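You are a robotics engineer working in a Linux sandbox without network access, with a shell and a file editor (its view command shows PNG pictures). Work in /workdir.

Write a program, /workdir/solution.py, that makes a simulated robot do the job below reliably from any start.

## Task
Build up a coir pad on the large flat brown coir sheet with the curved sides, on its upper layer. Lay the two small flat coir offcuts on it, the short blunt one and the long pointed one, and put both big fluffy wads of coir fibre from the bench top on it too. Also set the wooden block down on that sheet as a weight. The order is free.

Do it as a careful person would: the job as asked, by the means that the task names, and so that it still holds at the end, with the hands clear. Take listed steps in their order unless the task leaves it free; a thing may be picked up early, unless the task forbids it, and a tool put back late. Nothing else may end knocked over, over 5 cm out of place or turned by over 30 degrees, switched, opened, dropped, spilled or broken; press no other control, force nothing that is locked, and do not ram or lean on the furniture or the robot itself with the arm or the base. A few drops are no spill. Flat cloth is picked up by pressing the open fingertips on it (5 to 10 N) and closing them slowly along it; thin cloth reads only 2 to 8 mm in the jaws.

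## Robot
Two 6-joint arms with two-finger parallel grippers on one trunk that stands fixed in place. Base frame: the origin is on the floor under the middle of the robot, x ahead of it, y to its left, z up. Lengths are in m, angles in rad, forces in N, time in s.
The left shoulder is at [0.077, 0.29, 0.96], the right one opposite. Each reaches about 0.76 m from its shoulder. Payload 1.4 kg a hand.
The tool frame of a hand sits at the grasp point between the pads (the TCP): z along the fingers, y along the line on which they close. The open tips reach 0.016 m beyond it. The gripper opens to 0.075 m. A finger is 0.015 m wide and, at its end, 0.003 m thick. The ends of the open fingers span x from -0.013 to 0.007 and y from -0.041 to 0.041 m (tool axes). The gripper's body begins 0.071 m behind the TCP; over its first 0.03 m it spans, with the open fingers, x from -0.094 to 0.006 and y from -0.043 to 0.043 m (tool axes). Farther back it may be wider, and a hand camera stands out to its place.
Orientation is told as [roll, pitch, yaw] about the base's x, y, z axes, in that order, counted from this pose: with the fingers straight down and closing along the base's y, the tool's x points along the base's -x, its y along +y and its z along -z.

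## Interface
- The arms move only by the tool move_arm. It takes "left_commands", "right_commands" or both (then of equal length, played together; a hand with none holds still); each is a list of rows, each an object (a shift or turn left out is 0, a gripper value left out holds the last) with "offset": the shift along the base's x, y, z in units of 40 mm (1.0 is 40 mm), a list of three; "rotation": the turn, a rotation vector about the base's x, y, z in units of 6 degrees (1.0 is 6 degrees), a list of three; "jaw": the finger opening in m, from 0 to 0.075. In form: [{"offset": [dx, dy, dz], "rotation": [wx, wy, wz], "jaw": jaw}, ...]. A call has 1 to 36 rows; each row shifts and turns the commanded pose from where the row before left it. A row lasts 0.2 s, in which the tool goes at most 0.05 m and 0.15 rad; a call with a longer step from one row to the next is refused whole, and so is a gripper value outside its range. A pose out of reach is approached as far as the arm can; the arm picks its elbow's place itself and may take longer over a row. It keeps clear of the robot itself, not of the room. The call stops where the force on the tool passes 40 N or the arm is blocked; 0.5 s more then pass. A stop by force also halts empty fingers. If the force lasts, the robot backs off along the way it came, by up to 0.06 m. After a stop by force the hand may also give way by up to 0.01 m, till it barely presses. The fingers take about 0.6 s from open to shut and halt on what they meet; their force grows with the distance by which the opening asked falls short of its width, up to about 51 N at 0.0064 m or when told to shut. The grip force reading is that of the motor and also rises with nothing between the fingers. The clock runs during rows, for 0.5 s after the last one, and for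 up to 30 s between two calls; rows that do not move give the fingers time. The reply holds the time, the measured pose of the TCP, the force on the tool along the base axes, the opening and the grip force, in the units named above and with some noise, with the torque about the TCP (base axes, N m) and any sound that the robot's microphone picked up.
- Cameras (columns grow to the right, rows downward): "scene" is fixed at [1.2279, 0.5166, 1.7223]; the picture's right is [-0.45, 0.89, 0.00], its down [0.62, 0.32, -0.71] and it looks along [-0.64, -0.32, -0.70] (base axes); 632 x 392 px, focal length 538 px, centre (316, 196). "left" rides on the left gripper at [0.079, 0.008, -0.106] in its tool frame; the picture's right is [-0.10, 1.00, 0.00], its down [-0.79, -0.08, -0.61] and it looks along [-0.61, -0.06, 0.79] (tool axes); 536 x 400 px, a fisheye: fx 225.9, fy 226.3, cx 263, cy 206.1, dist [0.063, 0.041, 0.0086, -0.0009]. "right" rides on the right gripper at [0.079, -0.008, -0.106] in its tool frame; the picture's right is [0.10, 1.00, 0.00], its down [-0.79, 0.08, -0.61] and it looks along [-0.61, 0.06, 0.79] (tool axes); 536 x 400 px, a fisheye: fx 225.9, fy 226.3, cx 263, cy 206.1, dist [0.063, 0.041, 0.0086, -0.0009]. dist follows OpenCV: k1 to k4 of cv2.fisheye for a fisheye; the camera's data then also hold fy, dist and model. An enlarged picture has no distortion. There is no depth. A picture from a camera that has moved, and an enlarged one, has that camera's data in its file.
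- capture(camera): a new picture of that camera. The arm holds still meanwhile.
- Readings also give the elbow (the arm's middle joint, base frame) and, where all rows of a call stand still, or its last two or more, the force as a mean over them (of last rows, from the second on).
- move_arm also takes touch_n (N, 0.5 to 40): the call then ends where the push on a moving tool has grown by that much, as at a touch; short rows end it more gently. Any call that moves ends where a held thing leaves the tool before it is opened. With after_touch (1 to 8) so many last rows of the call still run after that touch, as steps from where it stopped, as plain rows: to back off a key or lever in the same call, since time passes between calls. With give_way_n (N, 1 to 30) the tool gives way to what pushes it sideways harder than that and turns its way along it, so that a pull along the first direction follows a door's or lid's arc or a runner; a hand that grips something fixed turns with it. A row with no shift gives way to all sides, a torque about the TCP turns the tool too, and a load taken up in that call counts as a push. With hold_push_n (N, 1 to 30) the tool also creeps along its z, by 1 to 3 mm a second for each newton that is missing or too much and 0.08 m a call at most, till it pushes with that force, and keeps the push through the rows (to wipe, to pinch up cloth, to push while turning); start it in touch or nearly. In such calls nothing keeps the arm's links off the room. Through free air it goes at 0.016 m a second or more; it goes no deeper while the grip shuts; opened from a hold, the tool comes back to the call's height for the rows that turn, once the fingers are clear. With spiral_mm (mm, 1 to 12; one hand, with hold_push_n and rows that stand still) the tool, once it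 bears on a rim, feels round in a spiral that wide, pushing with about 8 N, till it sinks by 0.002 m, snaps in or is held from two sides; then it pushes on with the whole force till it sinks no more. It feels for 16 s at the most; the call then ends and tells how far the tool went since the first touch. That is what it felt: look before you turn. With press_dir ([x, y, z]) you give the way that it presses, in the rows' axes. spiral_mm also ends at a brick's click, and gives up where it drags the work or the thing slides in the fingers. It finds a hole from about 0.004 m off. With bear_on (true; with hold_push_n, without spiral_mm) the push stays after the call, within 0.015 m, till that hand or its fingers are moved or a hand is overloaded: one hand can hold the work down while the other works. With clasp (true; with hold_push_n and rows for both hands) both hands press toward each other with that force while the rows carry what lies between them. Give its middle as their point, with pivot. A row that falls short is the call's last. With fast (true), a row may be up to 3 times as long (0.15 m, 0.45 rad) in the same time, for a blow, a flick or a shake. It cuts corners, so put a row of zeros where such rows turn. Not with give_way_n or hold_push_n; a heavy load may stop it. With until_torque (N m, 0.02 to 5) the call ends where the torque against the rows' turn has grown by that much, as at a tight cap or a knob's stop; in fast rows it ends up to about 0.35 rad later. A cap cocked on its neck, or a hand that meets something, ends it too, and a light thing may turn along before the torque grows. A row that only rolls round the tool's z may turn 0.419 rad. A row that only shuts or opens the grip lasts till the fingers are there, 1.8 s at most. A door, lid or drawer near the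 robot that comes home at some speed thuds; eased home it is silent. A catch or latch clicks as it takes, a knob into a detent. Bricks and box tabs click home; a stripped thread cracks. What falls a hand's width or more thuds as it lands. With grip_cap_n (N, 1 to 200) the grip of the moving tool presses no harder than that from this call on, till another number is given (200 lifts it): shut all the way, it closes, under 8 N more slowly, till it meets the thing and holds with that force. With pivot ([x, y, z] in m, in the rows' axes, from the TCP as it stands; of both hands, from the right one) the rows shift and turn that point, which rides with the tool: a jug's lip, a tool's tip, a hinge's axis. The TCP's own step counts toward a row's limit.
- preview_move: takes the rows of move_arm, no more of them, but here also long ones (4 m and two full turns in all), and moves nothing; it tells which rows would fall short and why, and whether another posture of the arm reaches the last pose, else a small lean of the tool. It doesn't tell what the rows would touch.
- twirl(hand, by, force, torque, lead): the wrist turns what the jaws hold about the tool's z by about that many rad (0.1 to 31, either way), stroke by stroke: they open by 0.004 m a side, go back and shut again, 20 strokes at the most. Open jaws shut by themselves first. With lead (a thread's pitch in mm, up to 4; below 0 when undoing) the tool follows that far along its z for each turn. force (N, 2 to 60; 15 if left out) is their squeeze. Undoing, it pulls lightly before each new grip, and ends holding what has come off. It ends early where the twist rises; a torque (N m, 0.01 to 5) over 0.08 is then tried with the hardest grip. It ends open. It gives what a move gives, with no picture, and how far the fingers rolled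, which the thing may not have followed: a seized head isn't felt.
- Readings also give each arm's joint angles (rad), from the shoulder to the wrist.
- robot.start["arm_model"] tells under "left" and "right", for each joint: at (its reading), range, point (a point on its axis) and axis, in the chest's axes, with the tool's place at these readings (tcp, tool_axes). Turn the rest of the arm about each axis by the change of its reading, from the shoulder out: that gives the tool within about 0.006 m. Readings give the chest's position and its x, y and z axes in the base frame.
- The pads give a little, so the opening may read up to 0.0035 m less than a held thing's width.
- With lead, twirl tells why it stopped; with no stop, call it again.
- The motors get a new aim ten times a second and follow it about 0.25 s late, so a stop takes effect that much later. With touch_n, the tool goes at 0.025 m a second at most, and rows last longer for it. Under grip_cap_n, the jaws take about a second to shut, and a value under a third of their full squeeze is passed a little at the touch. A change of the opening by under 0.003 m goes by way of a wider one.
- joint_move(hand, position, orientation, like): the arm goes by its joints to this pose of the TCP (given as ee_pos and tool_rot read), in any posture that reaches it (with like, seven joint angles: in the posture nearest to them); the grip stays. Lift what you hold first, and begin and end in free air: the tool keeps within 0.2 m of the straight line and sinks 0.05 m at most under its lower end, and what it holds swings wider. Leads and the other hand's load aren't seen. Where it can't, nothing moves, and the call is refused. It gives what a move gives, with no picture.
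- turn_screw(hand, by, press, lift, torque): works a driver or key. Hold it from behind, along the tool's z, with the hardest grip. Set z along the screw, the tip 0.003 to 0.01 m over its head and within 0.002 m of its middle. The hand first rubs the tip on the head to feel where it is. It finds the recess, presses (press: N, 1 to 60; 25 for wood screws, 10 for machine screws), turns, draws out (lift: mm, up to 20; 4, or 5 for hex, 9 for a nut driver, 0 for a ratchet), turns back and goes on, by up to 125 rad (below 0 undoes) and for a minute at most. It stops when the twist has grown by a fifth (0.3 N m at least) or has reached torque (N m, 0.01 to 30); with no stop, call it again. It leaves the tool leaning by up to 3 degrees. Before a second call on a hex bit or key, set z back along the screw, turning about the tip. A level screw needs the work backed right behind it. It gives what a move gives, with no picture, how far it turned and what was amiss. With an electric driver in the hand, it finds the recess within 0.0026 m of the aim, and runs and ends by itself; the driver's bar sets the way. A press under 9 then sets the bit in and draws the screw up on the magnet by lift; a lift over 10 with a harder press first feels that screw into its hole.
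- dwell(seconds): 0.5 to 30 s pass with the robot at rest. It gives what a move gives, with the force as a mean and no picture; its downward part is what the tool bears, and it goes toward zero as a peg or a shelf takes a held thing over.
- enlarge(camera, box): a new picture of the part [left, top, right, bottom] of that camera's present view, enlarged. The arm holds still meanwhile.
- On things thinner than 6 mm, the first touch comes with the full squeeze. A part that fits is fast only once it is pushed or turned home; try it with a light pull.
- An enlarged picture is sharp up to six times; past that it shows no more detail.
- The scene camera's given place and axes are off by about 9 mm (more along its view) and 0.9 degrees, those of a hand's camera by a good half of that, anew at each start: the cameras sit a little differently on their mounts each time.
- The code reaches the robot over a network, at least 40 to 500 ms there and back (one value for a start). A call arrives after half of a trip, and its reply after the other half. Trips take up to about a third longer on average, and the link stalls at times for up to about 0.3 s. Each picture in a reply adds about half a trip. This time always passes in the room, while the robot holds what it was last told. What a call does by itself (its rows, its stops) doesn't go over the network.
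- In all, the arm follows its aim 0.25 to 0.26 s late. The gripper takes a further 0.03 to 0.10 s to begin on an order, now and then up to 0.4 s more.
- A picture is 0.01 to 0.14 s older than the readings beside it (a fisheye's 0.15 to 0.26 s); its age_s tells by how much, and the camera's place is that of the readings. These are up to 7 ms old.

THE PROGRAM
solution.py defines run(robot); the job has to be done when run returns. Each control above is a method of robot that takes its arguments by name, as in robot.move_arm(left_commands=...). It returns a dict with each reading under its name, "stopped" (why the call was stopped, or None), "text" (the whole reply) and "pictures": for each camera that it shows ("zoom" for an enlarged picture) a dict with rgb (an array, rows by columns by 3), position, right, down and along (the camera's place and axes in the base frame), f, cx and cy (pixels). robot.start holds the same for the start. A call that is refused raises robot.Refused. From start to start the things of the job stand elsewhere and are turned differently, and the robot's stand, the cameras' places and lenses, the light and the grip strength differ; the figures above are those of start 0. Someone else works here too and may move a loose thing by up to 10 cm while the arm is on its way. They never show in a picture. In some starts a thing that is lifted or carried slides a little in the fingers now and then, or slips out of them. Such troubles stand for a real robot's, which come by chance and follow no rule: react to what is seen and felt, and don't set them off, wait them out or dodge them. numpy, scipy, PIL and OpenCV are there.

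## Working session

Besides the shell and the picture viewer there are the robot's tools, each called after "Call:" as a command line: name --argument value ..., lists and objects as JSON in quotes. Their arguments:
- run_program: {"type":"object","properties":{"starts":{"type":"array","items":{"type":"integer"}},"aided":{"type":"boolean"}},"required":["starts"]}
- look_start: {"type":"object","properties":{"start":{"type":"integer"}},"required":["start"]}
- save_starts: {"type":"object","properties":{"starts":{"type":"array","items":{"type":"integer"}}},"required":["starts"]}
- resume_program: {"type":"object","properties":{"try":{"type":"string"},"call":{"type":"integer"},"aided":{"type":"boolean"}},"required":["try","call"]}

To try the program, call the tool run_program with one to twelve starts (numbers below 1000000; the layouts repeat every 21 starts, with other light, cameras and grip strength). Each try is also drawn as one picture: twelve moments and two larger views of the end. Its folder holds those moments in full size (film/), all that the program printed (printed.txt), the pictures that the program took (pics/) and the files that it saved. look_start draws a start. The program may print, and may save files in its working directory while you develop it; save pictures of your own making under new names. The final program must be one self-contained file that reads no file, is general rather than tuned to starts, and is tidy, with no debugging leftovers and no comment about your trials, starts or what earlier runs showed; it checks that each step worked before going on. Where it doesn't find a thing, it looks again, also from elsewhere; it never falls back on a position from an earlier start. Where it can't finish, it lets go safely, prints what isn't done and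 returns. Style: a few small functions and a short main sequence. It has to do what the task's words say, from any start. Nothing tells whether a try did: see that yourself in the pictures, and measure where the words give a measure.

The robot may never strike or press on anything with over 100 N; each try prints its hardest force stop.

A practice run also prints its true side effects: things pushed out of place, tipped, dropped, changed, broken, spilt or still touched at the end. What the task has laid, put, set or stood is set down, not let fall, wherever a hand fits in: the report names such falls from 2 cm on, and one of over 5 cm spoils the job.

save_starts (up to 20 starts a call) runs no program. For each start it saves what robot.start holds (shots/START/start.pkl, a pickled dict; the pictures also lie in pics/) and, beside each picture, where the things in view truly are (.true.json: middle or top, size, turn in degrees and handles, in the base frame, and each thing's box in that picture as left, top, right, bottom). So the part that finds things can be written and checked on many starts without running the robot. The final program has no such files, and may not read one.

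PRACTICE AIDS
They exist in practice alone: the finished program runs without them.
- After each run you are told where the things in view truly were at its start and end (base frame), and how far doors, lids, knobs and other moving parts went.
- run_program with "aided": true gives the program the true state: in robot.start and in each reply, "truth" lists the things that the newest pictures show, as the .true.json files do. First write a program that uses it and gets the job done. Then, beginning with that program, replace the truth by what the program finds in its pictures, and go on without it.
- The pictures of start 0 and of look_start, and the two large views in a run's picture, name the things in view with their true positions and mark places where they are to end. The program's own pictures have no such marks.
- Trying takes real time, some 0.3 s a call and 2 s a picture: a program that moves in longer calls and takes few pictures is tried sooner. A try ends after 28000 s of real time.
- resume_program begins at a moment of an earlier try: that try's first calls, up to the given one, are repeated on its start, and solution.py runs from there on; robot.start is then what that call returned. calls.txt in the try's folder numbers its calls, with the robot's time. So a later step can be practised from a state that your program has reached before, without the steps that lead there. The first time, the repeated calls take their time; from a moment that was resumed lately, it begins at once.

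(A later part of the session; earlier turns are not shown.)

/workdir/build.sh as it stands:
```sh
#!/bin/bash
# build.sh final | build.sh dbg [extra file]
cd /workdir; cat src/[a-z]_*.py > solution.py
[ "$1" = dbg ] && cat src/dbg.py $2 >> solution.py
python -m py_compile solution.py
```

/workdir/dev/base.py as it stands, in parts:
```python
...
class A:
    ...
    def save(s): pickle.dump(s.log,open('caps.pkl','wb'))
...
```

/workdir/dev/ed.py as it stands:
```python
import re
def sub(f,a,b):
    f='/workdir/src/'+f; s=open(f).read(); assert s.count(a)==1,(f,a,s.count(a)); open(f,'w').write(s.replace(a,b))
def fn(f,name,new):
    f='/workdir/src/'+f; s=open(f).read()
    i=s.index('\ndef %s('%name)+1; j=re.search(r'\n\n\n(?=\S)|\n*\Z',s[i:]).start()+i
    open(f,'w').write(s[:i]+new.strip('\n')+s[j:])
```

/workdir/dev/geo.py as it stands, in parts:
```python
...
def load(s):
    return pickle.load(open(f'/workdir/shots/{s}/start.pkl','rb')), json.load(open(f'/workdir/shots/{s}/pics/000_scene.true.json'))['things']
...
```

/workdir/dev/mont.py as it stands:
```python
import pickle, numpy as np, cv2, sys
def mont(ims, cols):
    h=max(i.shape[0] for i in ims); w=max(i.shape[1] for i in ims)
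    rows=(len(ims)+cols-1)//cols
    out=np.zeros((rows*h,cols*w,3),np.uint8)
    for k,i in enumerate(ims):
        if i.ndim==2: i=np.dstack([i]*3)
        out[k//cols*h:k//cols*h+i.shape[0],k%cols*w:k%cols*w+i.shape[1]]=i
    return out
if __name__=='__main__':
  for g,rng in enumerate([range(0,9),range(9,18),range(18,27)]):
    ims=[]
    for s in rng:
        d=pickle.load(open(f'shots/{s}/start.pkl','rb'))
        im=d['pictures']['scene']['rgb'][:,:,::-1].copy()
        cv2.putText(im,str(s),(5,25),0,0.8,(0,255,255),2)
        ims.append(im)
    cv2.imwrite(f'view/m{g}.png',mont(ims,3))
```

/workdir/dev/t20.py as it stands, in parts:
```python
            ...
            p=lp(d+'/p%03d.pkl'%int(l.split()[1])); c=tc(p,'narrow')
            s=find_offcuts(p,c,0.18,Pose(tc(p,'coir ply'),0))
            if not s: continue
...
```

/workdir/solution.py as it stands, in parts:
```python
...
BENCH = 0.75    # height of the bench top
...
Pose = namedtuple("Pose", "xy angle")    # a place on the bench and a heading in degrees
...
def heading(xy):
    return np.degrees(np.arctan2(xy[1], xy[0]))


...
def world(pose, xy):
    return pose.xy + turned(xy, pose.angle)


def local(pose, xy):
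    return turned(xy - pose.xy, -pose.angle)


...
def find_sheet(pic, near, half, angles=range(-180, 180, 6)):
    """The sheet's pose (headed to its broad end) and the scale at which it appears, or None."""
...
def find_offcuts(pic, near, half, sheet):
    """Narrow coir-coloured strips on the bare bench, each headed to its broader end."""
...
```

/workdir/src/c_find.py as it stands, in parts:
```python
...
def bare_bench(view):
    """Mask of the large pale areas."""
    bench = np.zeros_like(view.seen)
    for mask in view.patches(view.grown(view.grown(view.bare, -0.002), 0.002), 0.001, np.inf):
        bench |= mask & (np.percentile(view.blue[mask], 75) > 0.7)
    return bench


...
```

View /tmp/ends.png

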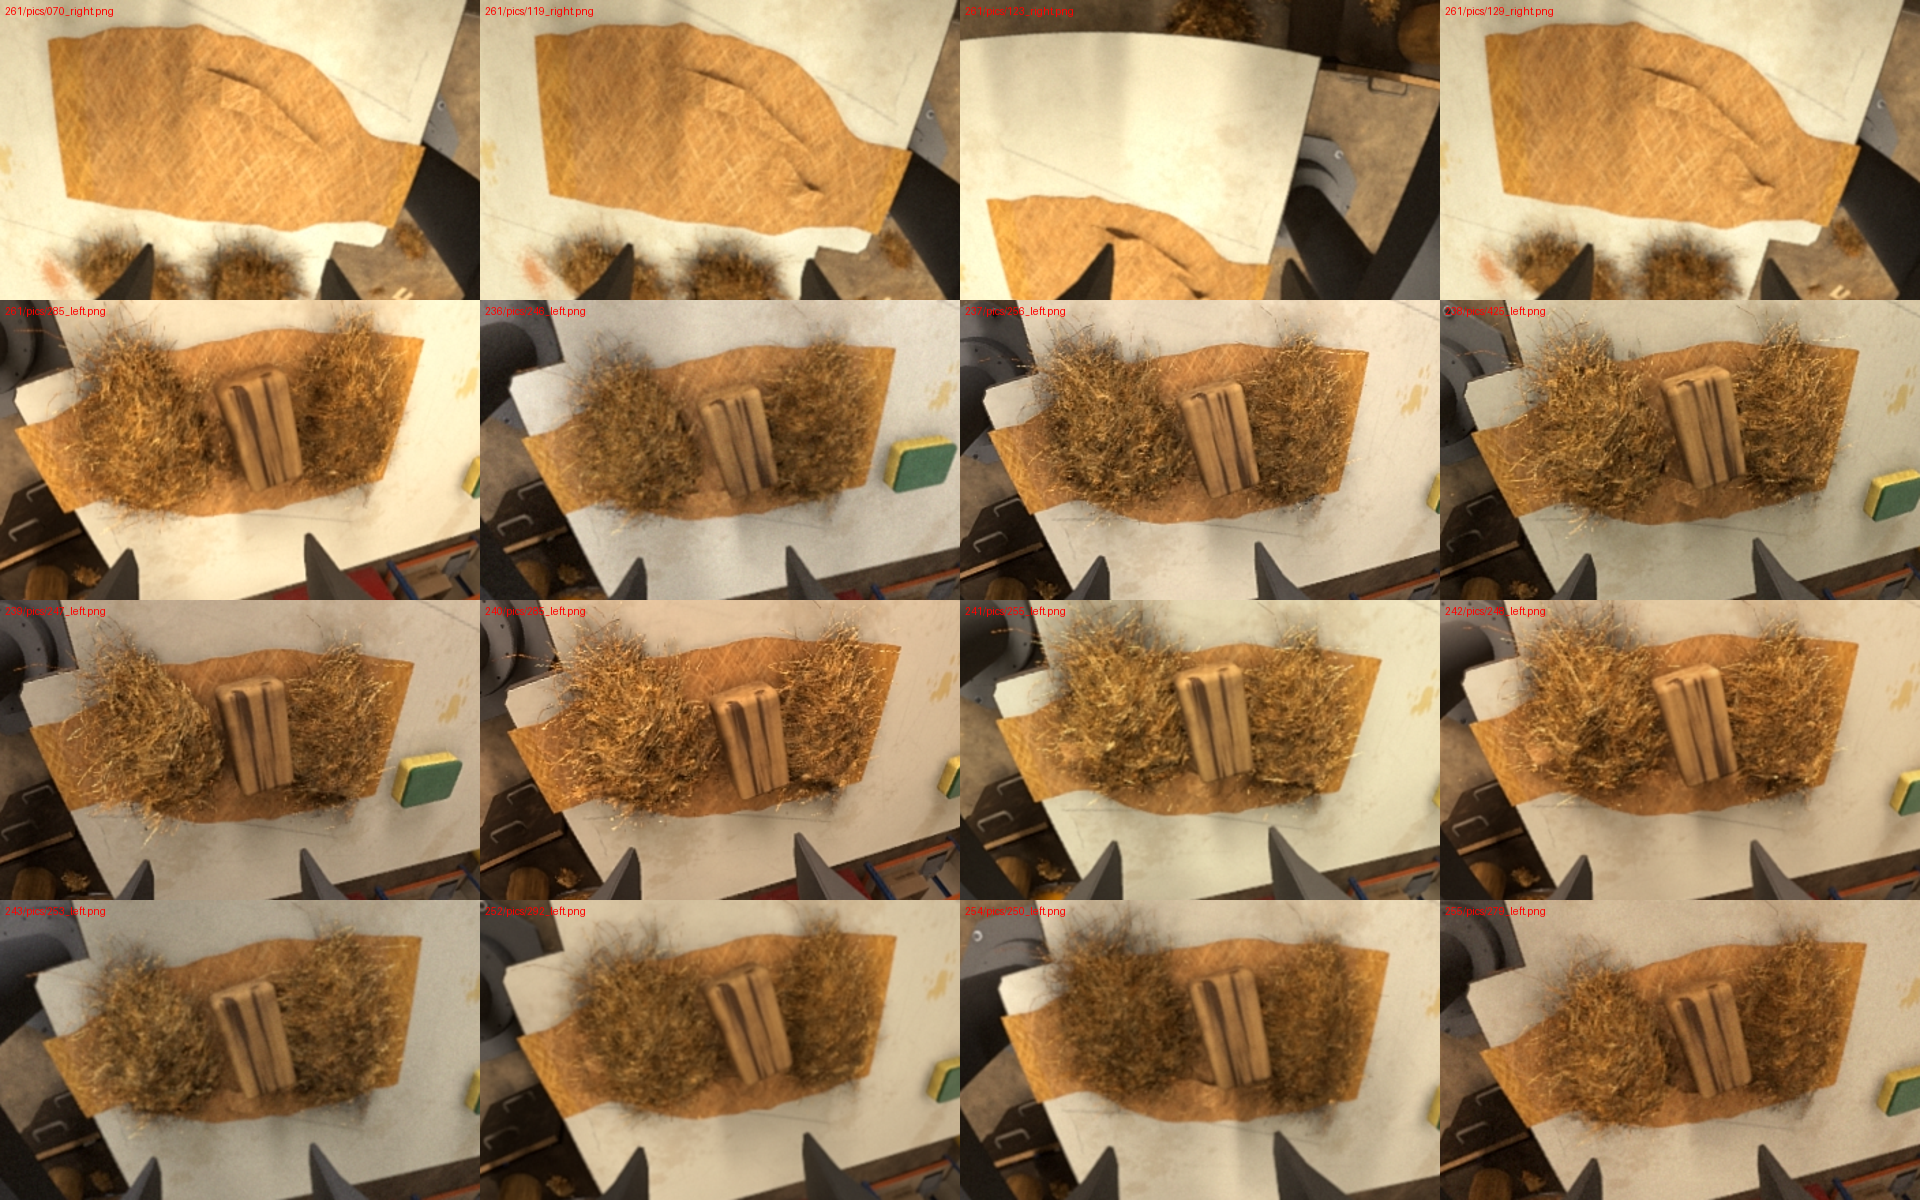

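```bash
cd /workdir; python - <<'EOF'
from PIL import Image, ImageDraw
ns='124 128 131 134 137 142 147 152 156 161 166 170 175 182 185 189'.split()
o=Image.new('RGB',(4*402,4*300))
for i,n in enumerate(ns):
    m=Image.open(f'/workdir/runs/055_start238/pics/{n}_right.png').resize((402,300),Image.BICUBIC); ImageDraw.Draw(m).text((5,5),n,fill='red'); o.paste(m,((i%4)*402,(i//4)*300))
o.save('/tmp/e238.png')
EOF
cat src/c_find.py | sed -n 1,400p | awk '/^def find_offcuts/,/^def [a-z_]*\(.*xxxx/' | head -90; grep -n '^def \|^class ' src/b_cam.py src/c_find.py
```

```text
def find_offcuts(pic, near, half, sheet):
    """Narrow coir-coloured strips on the bare bench, each headed to its broader end."""
    view = View(pic, near, half, 0.001 if half < 0.2 else 0.002)
    covered = view.grown(view.inside(world(sheet, SHEET)), 0.006)
    bench = bare_bench(view) | covered
    enclosed = view.grown(view.grown(bench, 0.03), -0.029) & ~covered
    coir = view.seen & enclosed & (view.smooth(view.warmth, 0.001) > 0.21) & (view.red > 0.3)
    strips = []
    for mask in view.patches(view.grown(view.grown(coir, -0.003), 0.003), 0.0008, 0.005):
        strip = patch_of(view.xy[mask])
        length, width = np.ptp(strip.points, axis=0)
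        hue = np.median((view.red - view.green)[mask] / ((view.red - view.blue)[mask] + 1e-6))
        ring = view.grown(mask, 0.012) & ~view.grown(mask, 0.005) & ~covered
        coir_like = 0.3 < hue < 0.62 and np.median(view.warmth[mask]) > 0.26
        strip_like = 0.018 < width < 0.05 and 0.04 < length < 0.19 and view.grown(mask, -0.008).any()
        contrast = view.blue[ring] / (np.median(view.blue[mask]) + 1e-6)
        on_bench = np.mean(bench[ring] & (contrast > 1.45) & (contrast < 3.5)) > 0.5
        if coir_like and strip_like and on_bench and view.seen[ring].mean() > 0.93:
            strips.append(strip if np.mean(strip.points[:, 0]**3) < 0 else reversed_patch(strip))
    return [strip for strip in strips if np.linalg.norm(strip.xy - near) < 0.75 * half]


def find_overhangs(pic, sheet):
    """The ends of offcuts that stick out over the sheet's rim, on the side from which they came."""
    view = View(pic, sheet.xy, 0.26)
    covered = view.grown(view.inside(world(sheet, SHEET)), 0.005)
    x, y = np.moveaxis(local(sheet, view.xy), -1, 0)
    beside = (view.brown > 0) & ~covered & (y < 0) & (abs(x) < 0.165)
    return [view.xy[mask] for mask in view.patches(beside, 0.00012, 0.0015)
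            if covered[view.grown(mask, 0.003)].any()]


def fluffy(view):
    """Mask of loose fibre: dark brown, and grainy in every direction."""
    down, across = np.gradient(cv2.GaussianBlur(np.log(view.red + 0.08), (0, 0), 0.7))
    a, b, c = (view.smooth(v, 0.006) for v in (down * down, across * across, down * across))
    grain = np.sqrt(np.maximum((a + b) / 2 - np.hypot((a - b) / 2, c), 0))
    light = view.smooth(view.red, 0.006)
    grain /= light + 0.2
    warm = view.seen & (view.smooth(view.warmth, 0.003) > 0.25) & (light > 0.27)
    strongest = view.smooth(grain * warm, 0.025)[view.grown(view.seen, -0.02)].max(initial=0)
    fibre = ndimage.binary_fill_holes(warm & (grain > np.clip(0.33 * strongest, 0.016, 0.028)))
    return view.grown(view.grown(fibre, -0.02), 0.02)


def silhouette(view, block):
    """The outline that the block casts on the plane of a view."""
    eye = np.array(view.pic["position"])
    foot, drop = world(block, CORNERS * BLOCK[:2]) - eye[:2], eye[2] - BENCH
    corners = np.vstack([eye[:2] + foot * (drop - view.height) / (drop - z) for z in (0, BLOCK[2])])
    return corners[cv2.convexHull(corners.astype(np.float32), returnPoints=False).ravel()]


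def find_wads(pic, near, half, sheet, blocks):
    """The big wads in a picture; two that touch are told apart."""
    view = View(pic, near, half, 0.002, 0.02)
    fibre, bench, wads = fluffy(view), bare_bench(view) | view.inside(world(sheet, SHEET)), []
    for block in blocks:
        fibre = view.grown(view.grown(fibre & ~view.inside(silhouette(view, block)), -0.02), 0.02)
    for mask in view.patches(fibre, 0.006, 0.065):
        points, ring = view.xy[mask], view.grown(mask, 0.035) & ~view.grown(mask, 0.01) & view.seen
        around = view.xy[ring & bench].astype(np.float32)
        if (len(around) <= 0.3 * ring.sum()
                or cv2.pointPolygonTest(cv2.convexHull(around), points.mean(0).tolist(), True) < 0.01):
            continue
        along = patch_of(points).points[:, 0]
        if len(points) * view.cell**2 < 0.024 or np.ptp(along) < 0.25:
            wads.append(patch_of(points))
            continue
        counts, cuts = np.histogram(along, 12, tuple(np.percentile(along, [30, 70])))
        beyond = along > cuts[counts.argmin()]
        wads += [patch_of(points[beyond]), patch_of(points[~beyond])]
    return [wad for wad in wads if np.abs(wad.xy - near).max() < half - 0.07]


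def fit_block(pic, block):
    """The pose of the block on the bare bench, from a close guess, and how well it fits."""
    view = View(pic, block.xy, 0.14, 0.002, BLOCK[2])
    x = fit_edges(view, lambda x: silhouette(view, Pose(x[:2], x[2])),
                  np.array([*block.xy, block.angle]), [0.005, 0.005, 5])
    block = Pose(x[:2], x[2])
    inside = view.inside(silhouette(view, block))
    return block, view.brown[inside].mean() - view.brown[view.grown(inside, 0.01) & ~inside].mean()


def find_block(pic, near, half, sheet):
    """The pose of the wooden block beside the sheet, in a list that is empty if it isn't there."""
    view = View(pic, near, half, 0.002, BLOCK[2] / 2)
    other = fluffy(view) | view.inside(world(sheet, SHEET)) | (view.warmth > 0.6)
    score = np.where(view.bare, view.brown, np.maximum(view.brown, 0) * ~other)
src/b_cam.py:3:def camera_axes(pic):
src/b_cam.py:7:def project(pic, points):
src/b_cam.py:20:def finger_points(pic, side, points):
src/b_cam.py:26:def clear_pixels(pic):
src/b_cam.py:39:def balanced(rgb, clear):
src/b_cam.py:48:class View:
src/b_cam.py:95:def fingertip_pixel(pic, expected):
src/b_cam.py:107:def mount_error(pic):
src/b_cam.py:121:def grain_matches(pics, centre):
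src/b_cam.py:142:def wrist_error(pics, centre):
src/c_find.py:3:def best_match(view, score, outline, band, angles):
src/c_find.py:19:def fit_edges(view, outline_of, start, steps):
src/c_find.py:39:def find_sheet(pic, near, half, angles=range(-180, 180, 6)):
src/c_find.py:50:def patch_of(points):
src/c_find.py:56:def reversed_patch(patch):
src/c_find.py:60:def bare_bench(view):
src/c_find.py:68:def on_sheet(sheet, xy, margin=0.025):
src/c_find.py:73:def find_offcuts(pic, near, half, sheet):
src/c_find.py:95:def find_overhangs(pic, sheet):
src/c_find.py:105:def fluffy(view):
src/c_find.py:118:def silhouette(view, block):
src/c_find.py:126:def find_wads(pic, near, half, sheet, blocks):
src/c_find.py:148:def fit_block(pic, block):
src/c_find.py:158:def find_block(pic, near, half, sheet):
src/c_find.py:167:def relief(view):
src/c_find.py:173:def cut_out(view, values, pose, size):
src/c_find.py:179:def block_grain(pic, block):
src/c_find.py:184:def find_grain(pic, near, half, grain):
src/c_find.py:197:def sheet_face(pic, sheet):
src/c_find.py:205:def something_new(before, after):
```

View /tmp/e238.png

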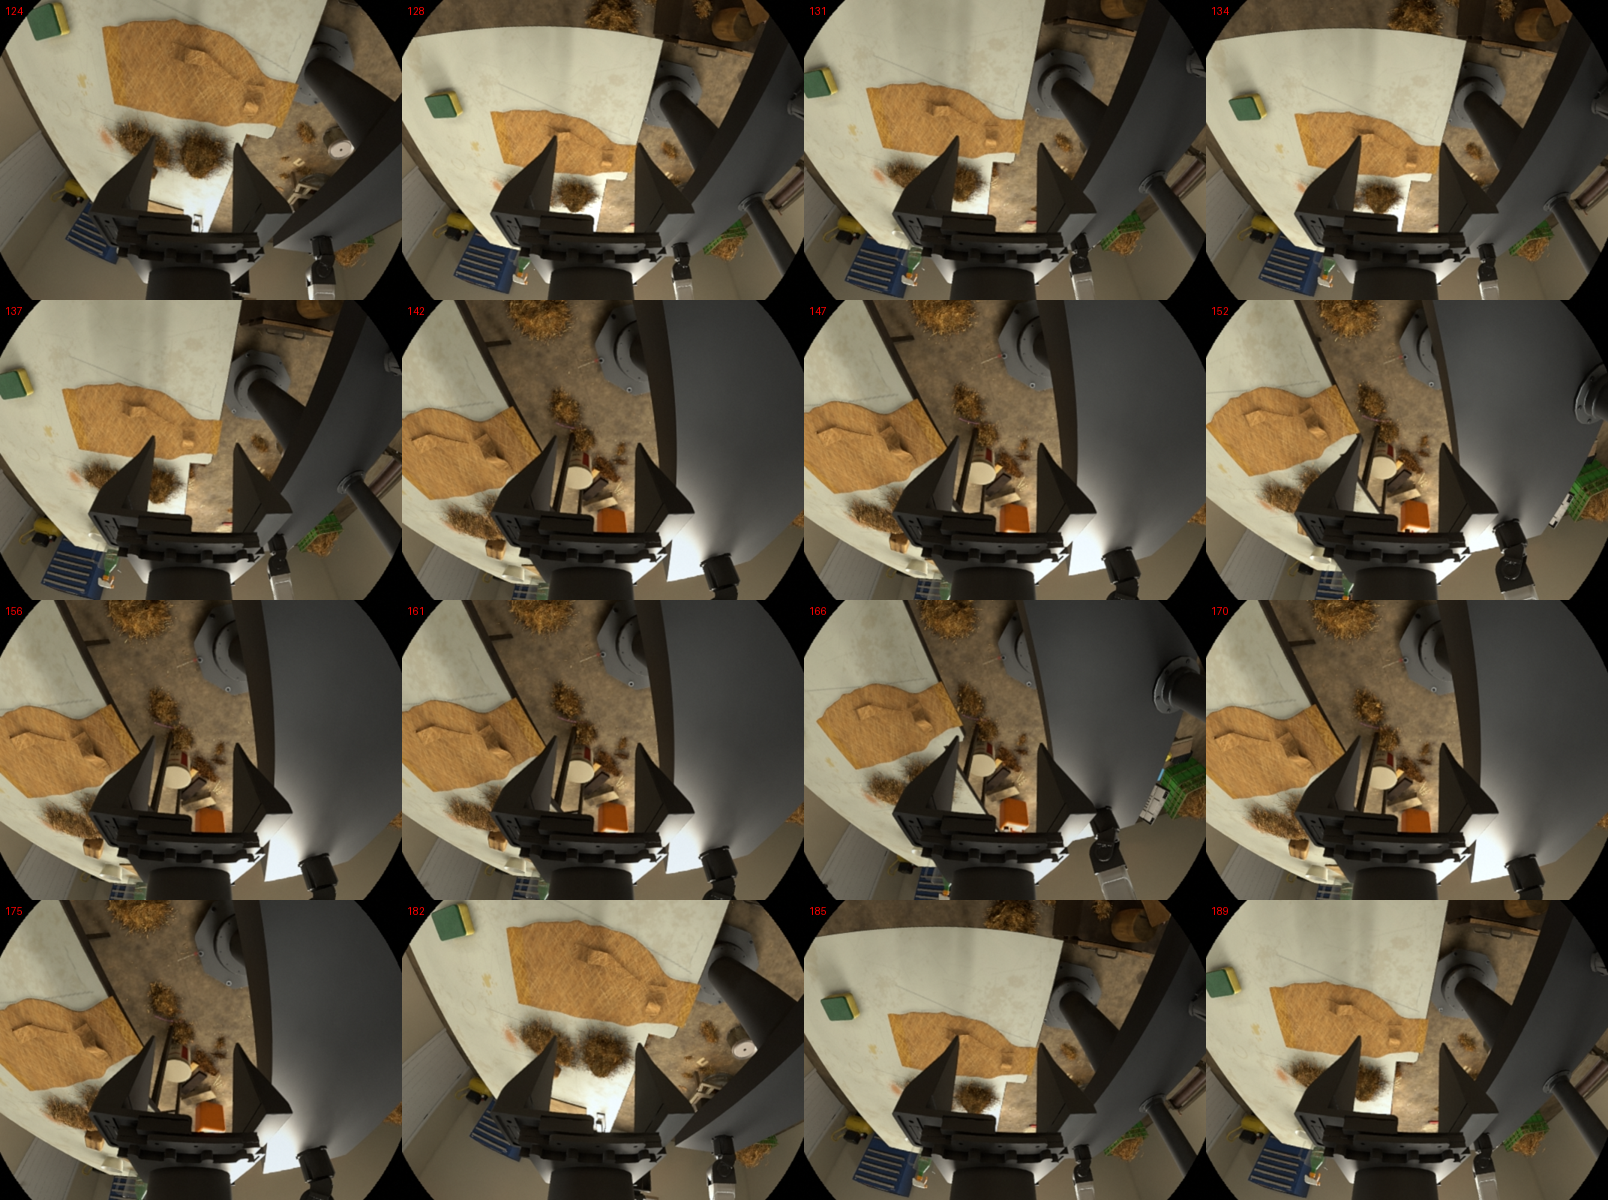

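```bash
cd /workdir; sed -n 26,94p src/b_cam.py; sed -n 60,72p src/c_find.py; cat runs/055_start238/pics/131_right.json; echo; cat dev/t9.py | head -50; ls runs/*/p*.pkl | wc -l; nproc
```

```text
def clear_pixels(pic):
    """Mask of the pixels that show the room rather than the hand or the rim of the lens."""
    clear = np.ones(pic["rgb"].shape[:2], np.uint8)
    if "hand" in pic:
        rows, cols = np.indices(clear.shape)
        clear[np.hypot(cols - pic["cx"], rows - pic["cy"]) > 1.2 * pic["f"]] = 0
        for side in (-1, 1):
            outline = project(pic, finger_points(pic, side, FINGER)).astype(np.int32)
            cv2.fillConvexPoly(clear, cv2.convexHull(outline), 0)
            clear[outline[-1, 1]:] = 0
    return clear


def balanced(rgb, clear):
    """Colours as shares of the bench's white; a burnt-out red is judged from green and blue."""
    pale = rgb[clear].min(1)
    colours = (rgb / np.median(rgb[clear][pale >= np.percentile(pale, 88)], 0)).astype(np.float32)
    red, green, blue = np.moveaxis(colours, -1, 0)
    colours[..., 0] = np.maximum(red, (2 * green - blue) * (rgb[..., 0] > 248))
    return colours


class View:
    """A picture redrawn from straight above, for a level plane at some height over the bench."""

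    def __init__(self, pic, centre, half, cell=0.002, height=0.0):
        self.pic, self.cell, self.height = pic, cell, height
        self.origin = np.asarray(centre[:2]) - half
        size = int(2 * half / cell) + 1
        self.xy = self.origin + cell * np.moveaxis(np.indices((size, size)), 0, -1)
        pixels = project(pic, np.dstack([self.xy, np.full((size, size), BENCH + height)]))
        pixels = np.clip(pixels, -9, 9999).astype(np.float32)
        clear = clear_pixels(pic)
        self.seen = cv2.remap(clear, pixels, None, cv2.INTER_NEAREST) > 0
        self.rgb = cv2.remap(balanced(pic["rgb"], clear > 0), pixels, None,
                             cv2.INTER_LINEAR, borderMode=cv2.BORDER_REPLICATE)
        self.red, self.green, self.blue = np.moveaxis(self.rgb, -1, 0)
        self.warmth = (self.red - self.blue) / (self.red + self.blue + 0.05)
        self.brown = np.clip((self.warmth - 0.17) / 0.1, -1, 1) * self.seen
        self.bare = self.seen & (self.warmth < 0.17) & (self.blue > 0.35)

    def cells(self, xy):
        return ((xy - self.origin) / self.cell)[..., ::-1]

    def inside(self, outline):
        mask = np.zeros(self.seen.shape, np.uint8)
        return cv2.fillPoly(mask, [np.round(self.cells(outline)).astype(np.int32)], 1) > 0

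    def sample(self, values, xy):
        return ndimage.map_coordinates(values, ((xy - self.origin) / self.cell).T, order=1)

    def grown(self, mask, length):
        """A mask widened by a length, or narrowed if that is negative."""
        if length < 0:
            return ~self.grown(~mask, -length)
        return cv2.distanceTransform((~mask).astype(np.uint8), cv2.DIST_L2, 5) * self.cell <= length

    def patches(self, mask, least, most):
        """The connected parts of a mask whose area lies in a range."""
        parts, _ = ndimage.label(mask)
        areas = np.bincount(parts.ravel()) * self.cell**2
        return [parts == n for n, area in enumerate(areas) if n and least < area < most]

    def smooth(self, values, length):
        """Local mean over what is in sight."""
        blur = lambda a: cv2.GaussianBlur(a.astype(np.float32), (0, 0), length / self.cell)
        return blur(values * self.seen) / (blur(self.seen) + 1e-3)


def bare_bench(view):
    """Mask of the large pale areas."""
    bench = np.zeros_like(view.seen)
    for mask in view.patches(view.grown(view.grown(view.bare, -0.002), 0.002), 0.001, np.inf):
        bench |= mask & (np.percentile(view.blue[mask], 75) > 0.7)
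    return bench


def on_sheet(sheet, xy, margin=0.025):
    """Whether a place lies within the sheet's upper layer, by a margin."""
    return cv2.pointPolygonTest(UPPER_LAYER, local(sheet, xy).tolist(), True) > margin


{"position": [0.4036, -0.232, 1.0987], "right": [-0.9925, -0.1222, 0.0018], "down": [-0.095, 0.7801, 0.6184], "along": [-0.0769, 0.6135, -0.7859], "f": 225.9, "cx": 263.0, "cy": 206.1, "fy": 226.3, "dist": [0.063, 0.041, 0.0086, -0.0009], "model": "fisheye", "age_s": 0.223}
from off import *
ims=[]
for a in sys.argv[2:]:
    d,*ns=a.split(':')
    for n in ns:
        p=lp('../runs/%s/p%03d.pkl'%(d,int(n))); im=np.ascontiguousarray(p['rgb'][:,:,::-1])
        for side in (-1,1): cv2.circle(im,tuple(project(p,finger_points(p,side,FINGERTIP)).astype(int).tolist()),3,(0,0,255),-1)
        for o in p['truth'] or []:
            if 'own_corners' in o: cv2.polylines(im,[project(p,np.array(o['own_corners'])).astype(np.int32)],True,(0,255,0))
        ims.append(lab(cv2.resize(im,None,fx=.7,fy=.7),d[-7:]+' '+n))
show(ims,int(sys.argv[1]))
2839
2
```

```bash
cd /workdir/dev; cat off.py | head -30; cat > t21.py <<'EOF'
import sys, glob, json, pickle; sys.path.insert(0,'/workdir')
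import solution as S, inspect
from solution import *
src=inspect.getsource(find_offcuts).replace("            strips.append(","            FE.append((strip.xy, np.median(view.blue[ring]), np.percentile(view.blue[ring],75), np.median(view.warmth[ring]), np.percentile(view.warmth[ring],25), np.median(view.red[mask]), np.median(view.red[mask])/np.median(view.red[ring&bench]), length, np.linalg.norm(strip.xy - near) < 0.75 * half))\n            strips.append(")
FE=[]; exec(src)
np.set_printoptions(precision=2,suppress=True,linewidth=200)
for n in '128 131 134 137 185 189 192 195 242 246 249 252 299 302'.split():
    f='/workdir/runs/055_start238/pics/%s_right'%n; p=json.load(open(f+'.json')); p={k:np.array(v) if isinstance(v,list) else v for k,v in p.items()}; p['rgb']=cv2.imread(f+'.png')[:,:,::-1].copy()
    sh=find_sheet(p,np.array([.515,-.03]),0.4,np.arange(-48,49,6))[0]
    FE.clear(); find_offcuts(p,world(sh,[-0.12,-0.12]),0.3,sh)
    for e in FE: print(n,local(sh,e[0]),np.array(e[1:]))
good,bad=[],[]
for f in sorted(glob.glob('/workdir/runs/0[2-5]*/p*.pkl')):
    p=pickle.load(open(f,'rb'))
    if p.get('side')!='right' or not any(k in p.get('who','') for k in ('search','home_in')) or not p.get('truth'): continue
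    ply=[o for o in p['truth'] if 'coir ply' in o['name']]
    if not ply: continue
    p['rgb']=cv2.imdecode(p['rgb'],1); c=np.array(ply[0]['own_corners']); sh=Pose(np.array(ply[0]['centre'][:2]),heading(c[2]+c[3]-c[0]-c[1])+3.4)
    pos,ax,_=p['hand']; near=(pos+ax[:,2]*(pos[2]-BENCH)/-ax[2,2])[:2]
    FE.clear(); find_offcuts(p,near,0.3 if 'search' in p['who'] else 0.18,sh)
    for e in FE:
        if not e[-1]: continue
        ok=any(np.linalg.norm(e[0]-o['centre'][:2])<0.05 for o in p['truth'] if 'offcut' in o['name'])
        (good if ok else bad).append(e[1:-1])
        if not ok: print('bad',f[14:],local(sh,e[0]),np.array(e[1:]))
good=np.array(good); print(len(good)); print(np.percentile(good,[0,1,5,50,95,99,100],axis=0))
EOF
timeout 560 python t21.py
```

```text
import glob,pickle,cv2,numpy as np,sys
from mont import mont
for _f in sorted(glob.glob('/workdir/src/[a-z]_*.py')): exec(compile(open(_f).read(),_f,'exec'))
np.set_printoptions(precision=3,suppress=True,linewidth=200)
def lp(f):
    p=pickle.load(open(f,'rb')); p['rgb']=cv2.imdecode(p['rgb'],1); p['file']=f; return p
def pics(d): return [lp(f) for f in sorted(glob.glob(d+'/p[0-9]*.pkl'))]
def runs(n): return sorted(glob.glob('/workdir/runs/%s_*'%n),key=lambda d:int(d.split('start')[-1]))
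def th(p,n): return [o for o in p['truth'] if n in o['name']]
def tc(p,n,i=0): return np.array(th(p,n)[i]['centre'][:2])
def mm(v): return ",".join("%d" % round(x * 1000) for x in np.ravel(v))
def img(v):
    im=np.clip(v.rgb[:,:,::-1]*220,0,255).astype(np.uint8); im[~v.seen]=im[~v.seen]//2+np.uint8([80,0,0]); return np.ascontiguousarray(im)
def gray(a,lo,hi): return cv2.applyColorMap(np.clip((a-lo)/(hi-lo)*255,0,255).astype(np.uint8),cv2.COLORMAP_JET)
def draw(im,v,xy,col=(0,255,0)): cv2.polylines(im,[np.round(v.cells(np.array(xy)[:,:2])).astype(np.int32)],True,col)
def lab(im,t): cv2.putText(im,str(t),(3,14),0,0.5,(0,255,255),1); return im
def show(ims,c): cv2.imwrite('/workdir/view/t.png',mont(ims,c))
def bear(p): return heading(p['hand'][0][:2]-[0.06,0.3 if p['side']=='left' else -0.3])
def fix(p,sag,mount):
    q=dict(p); pos,ax,g=p['hand']; T=Rot.from_rotvec(attitude(bear(p)).apply(sag)); ax=T.as_matrix()@ax
    q['position']=pos+T.apply(p['position']-pos)+ax@mount
    for k in('right','down','along'): q[k]=T.apply(p[k])
    q['hand']=pos,ax,g; return q
128 [-0.27 -0.03] [0.49 0.51 0.15 0.15 0.52 0.76 0.08 1.  ]
131 [-0.29  0.02] [0.49 0.51 0.16 0.14 0.54 0.78 0.07 1.  ]
134 [-0.27 -0.03] [0.5  0.52 0.15 0.15 0.49 0.7  0.07 1.  ]
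137 [-0.29  0.02] [0.49 0.51 0.16 0.15 0.47 0.68 0.08 1.  ]
185 [-0.26 -0.03] [0.49 0.52 0.16 0.15 0.56 0.8  0.07 1.  ]
189 [-0.29  0.02] [0.49 0.51 0.15 0.15 0.52 0.76 0.08 1.  ]
192 [-0.27 -0.03] [0.49 0.52 0.15 0.14 0.5  0.72 0.07 1.  ]
195 [-0.29  0.02] [0.49 0.52 0.16 0.15 0.51 0.73 0.07 1.  ]
242 [-0.27 -0.03] [0.49 0.52 0.16 0.15 0.52 0.75 0.08 1.  ]
246 [-0.29  0.02] [0.49 0.52 0.16 0.15 0.51 0.74 0.06 1.  ]
249 [-0.27 -0.03] [0.49 0.51 0.15 0.15 0.5  0.72 0.08 1.  ]
252 [-0.29  0.02] [0.49 0.52 0.16 0.15 0.5  0.73 0.07 1.  ]
299 [-0.26 -0.03] [0.49 0.51 0.16 0.15 0.5  0.72 0.08 1.  ]
302 [-0.29  0.02] [0.49 0.51 0.16 0.15 0.53 0.77 0.08 1.  ]
bad 048_start210/p013.pkl [-0.3 -0. ] [0.39 0.42 0.15 0.14 0.41 0.74 0.07 1.  ]
593
[[ 0.65  0.67 -0.01 -0.02  0.57  0.76  0.04]
 [ 0.65  0.68 -0.   -0.01  0.58  0.78  0.05]
 [ 0.69  0.73  0.   -0.01  0.61  0.83  0.07]
 [ 0.88  0.94  0.01  0.    0.8   0.87  0.08]
 [ 0.97  1.    0.03  0.03  0.88  0.92  0.15]
 [ 1.01  1.05  0.06  0.05  0.92  0.93  0.16]
 [ 1.03  1.08  0.08  0.08  0.94  0.98  0.16]]
```

```bash
cd /workdir/dev; python - <<'EOF'
from ed import *
sub('c_find.py','''        on_bench = np.mean(bench[ring] & (contrast > 1.45) & (contrast < 3.5)) > 0.5
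''','''        on_bench = np.mean(white[ring] & (contrast > 1.45) & (contrast < 3.5)) > 0.5
''')
sub('c_find.py','''    bench = bare_bench(view) | covered
''','''    bench = bare_bench(view) | covered
    white = bench & (view.warmth < 0.12)    # the floor is browner, even where it is as bright
''')
EOF
cd ..; ./build.sh final; cp solution.py dev/final_v5.py; cd dev; timeout 560 python t21.py
```

```text
593
[[ 0.65  0.67 -0.01 -0.02  0.57  0.76  0.04]
 [ 0.65  0.68 -0.   -0.01  0.58  0.78  0.05]
 [ 0.69  0.73  0.   -0.01  0.61  0.83  0.07]
 [ 0.88  0.94  0.01  0.    0.8   0.87  0.08]
 [ 0.97  1.    0.03  0.03  0.88  0.92  0.15]
 [ 1.01  1.05  0.06  0.05  0.92  0.93  0.16]
 [ 1.03  1.08  0.08  0.08  0.94  0.98  0.16]]
```

```bash
cd /workdir; python - <<'EOF'
from PIL import Image, ImageDraw
L=[('252','079_right'),('252','110_right'),('252','119_right'),('252','162_right'),
('255','230_left'),('255','234_left'),('255','247_left'),('255','253_left'),
('240','227_left'),('240','245_left'),('240','253_left'),('240','261_left'),
('261','233_left'),('261','250_left'),('261','256_left'),('261','263_left')]
o=Image.new('RGB',(4*402,4*300))
for i,(s,n) in enumerate(L):
    m=Image.open(f'/workdir/runs/055_start{s}/pics/{n}.png').resize((402,300),Image.BICUBIC); ImageDraw.Draw(m).text((5,5),s+' '+n,fill='red'); o.paste(m,((i%4)*402,(i//4)*300))
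o.save('/tmp/e238.png')
EOF
sed -n 196,212p runs/055_start255/calls.txt | tr '\n' ';'
```

```text
196 346.7 s move_arm;197 347.8 s move_arm;198 349.1 s dwell;199 349.2 s capture;200 350.3 s move_arm;201 351.9 s move_arm;202 352.8 s move_arm;203 354.3 s move_arm;204 355.6 s move_arm;205 356.7 s move_arm;206 359.3 s move_arm;207 360.7 s move_arm;208 361.6 s move_arm;209 364.1 s move_arm;210 365.3 s dwell;211 365.5 s capture;212 369.6 s move_arm;
```

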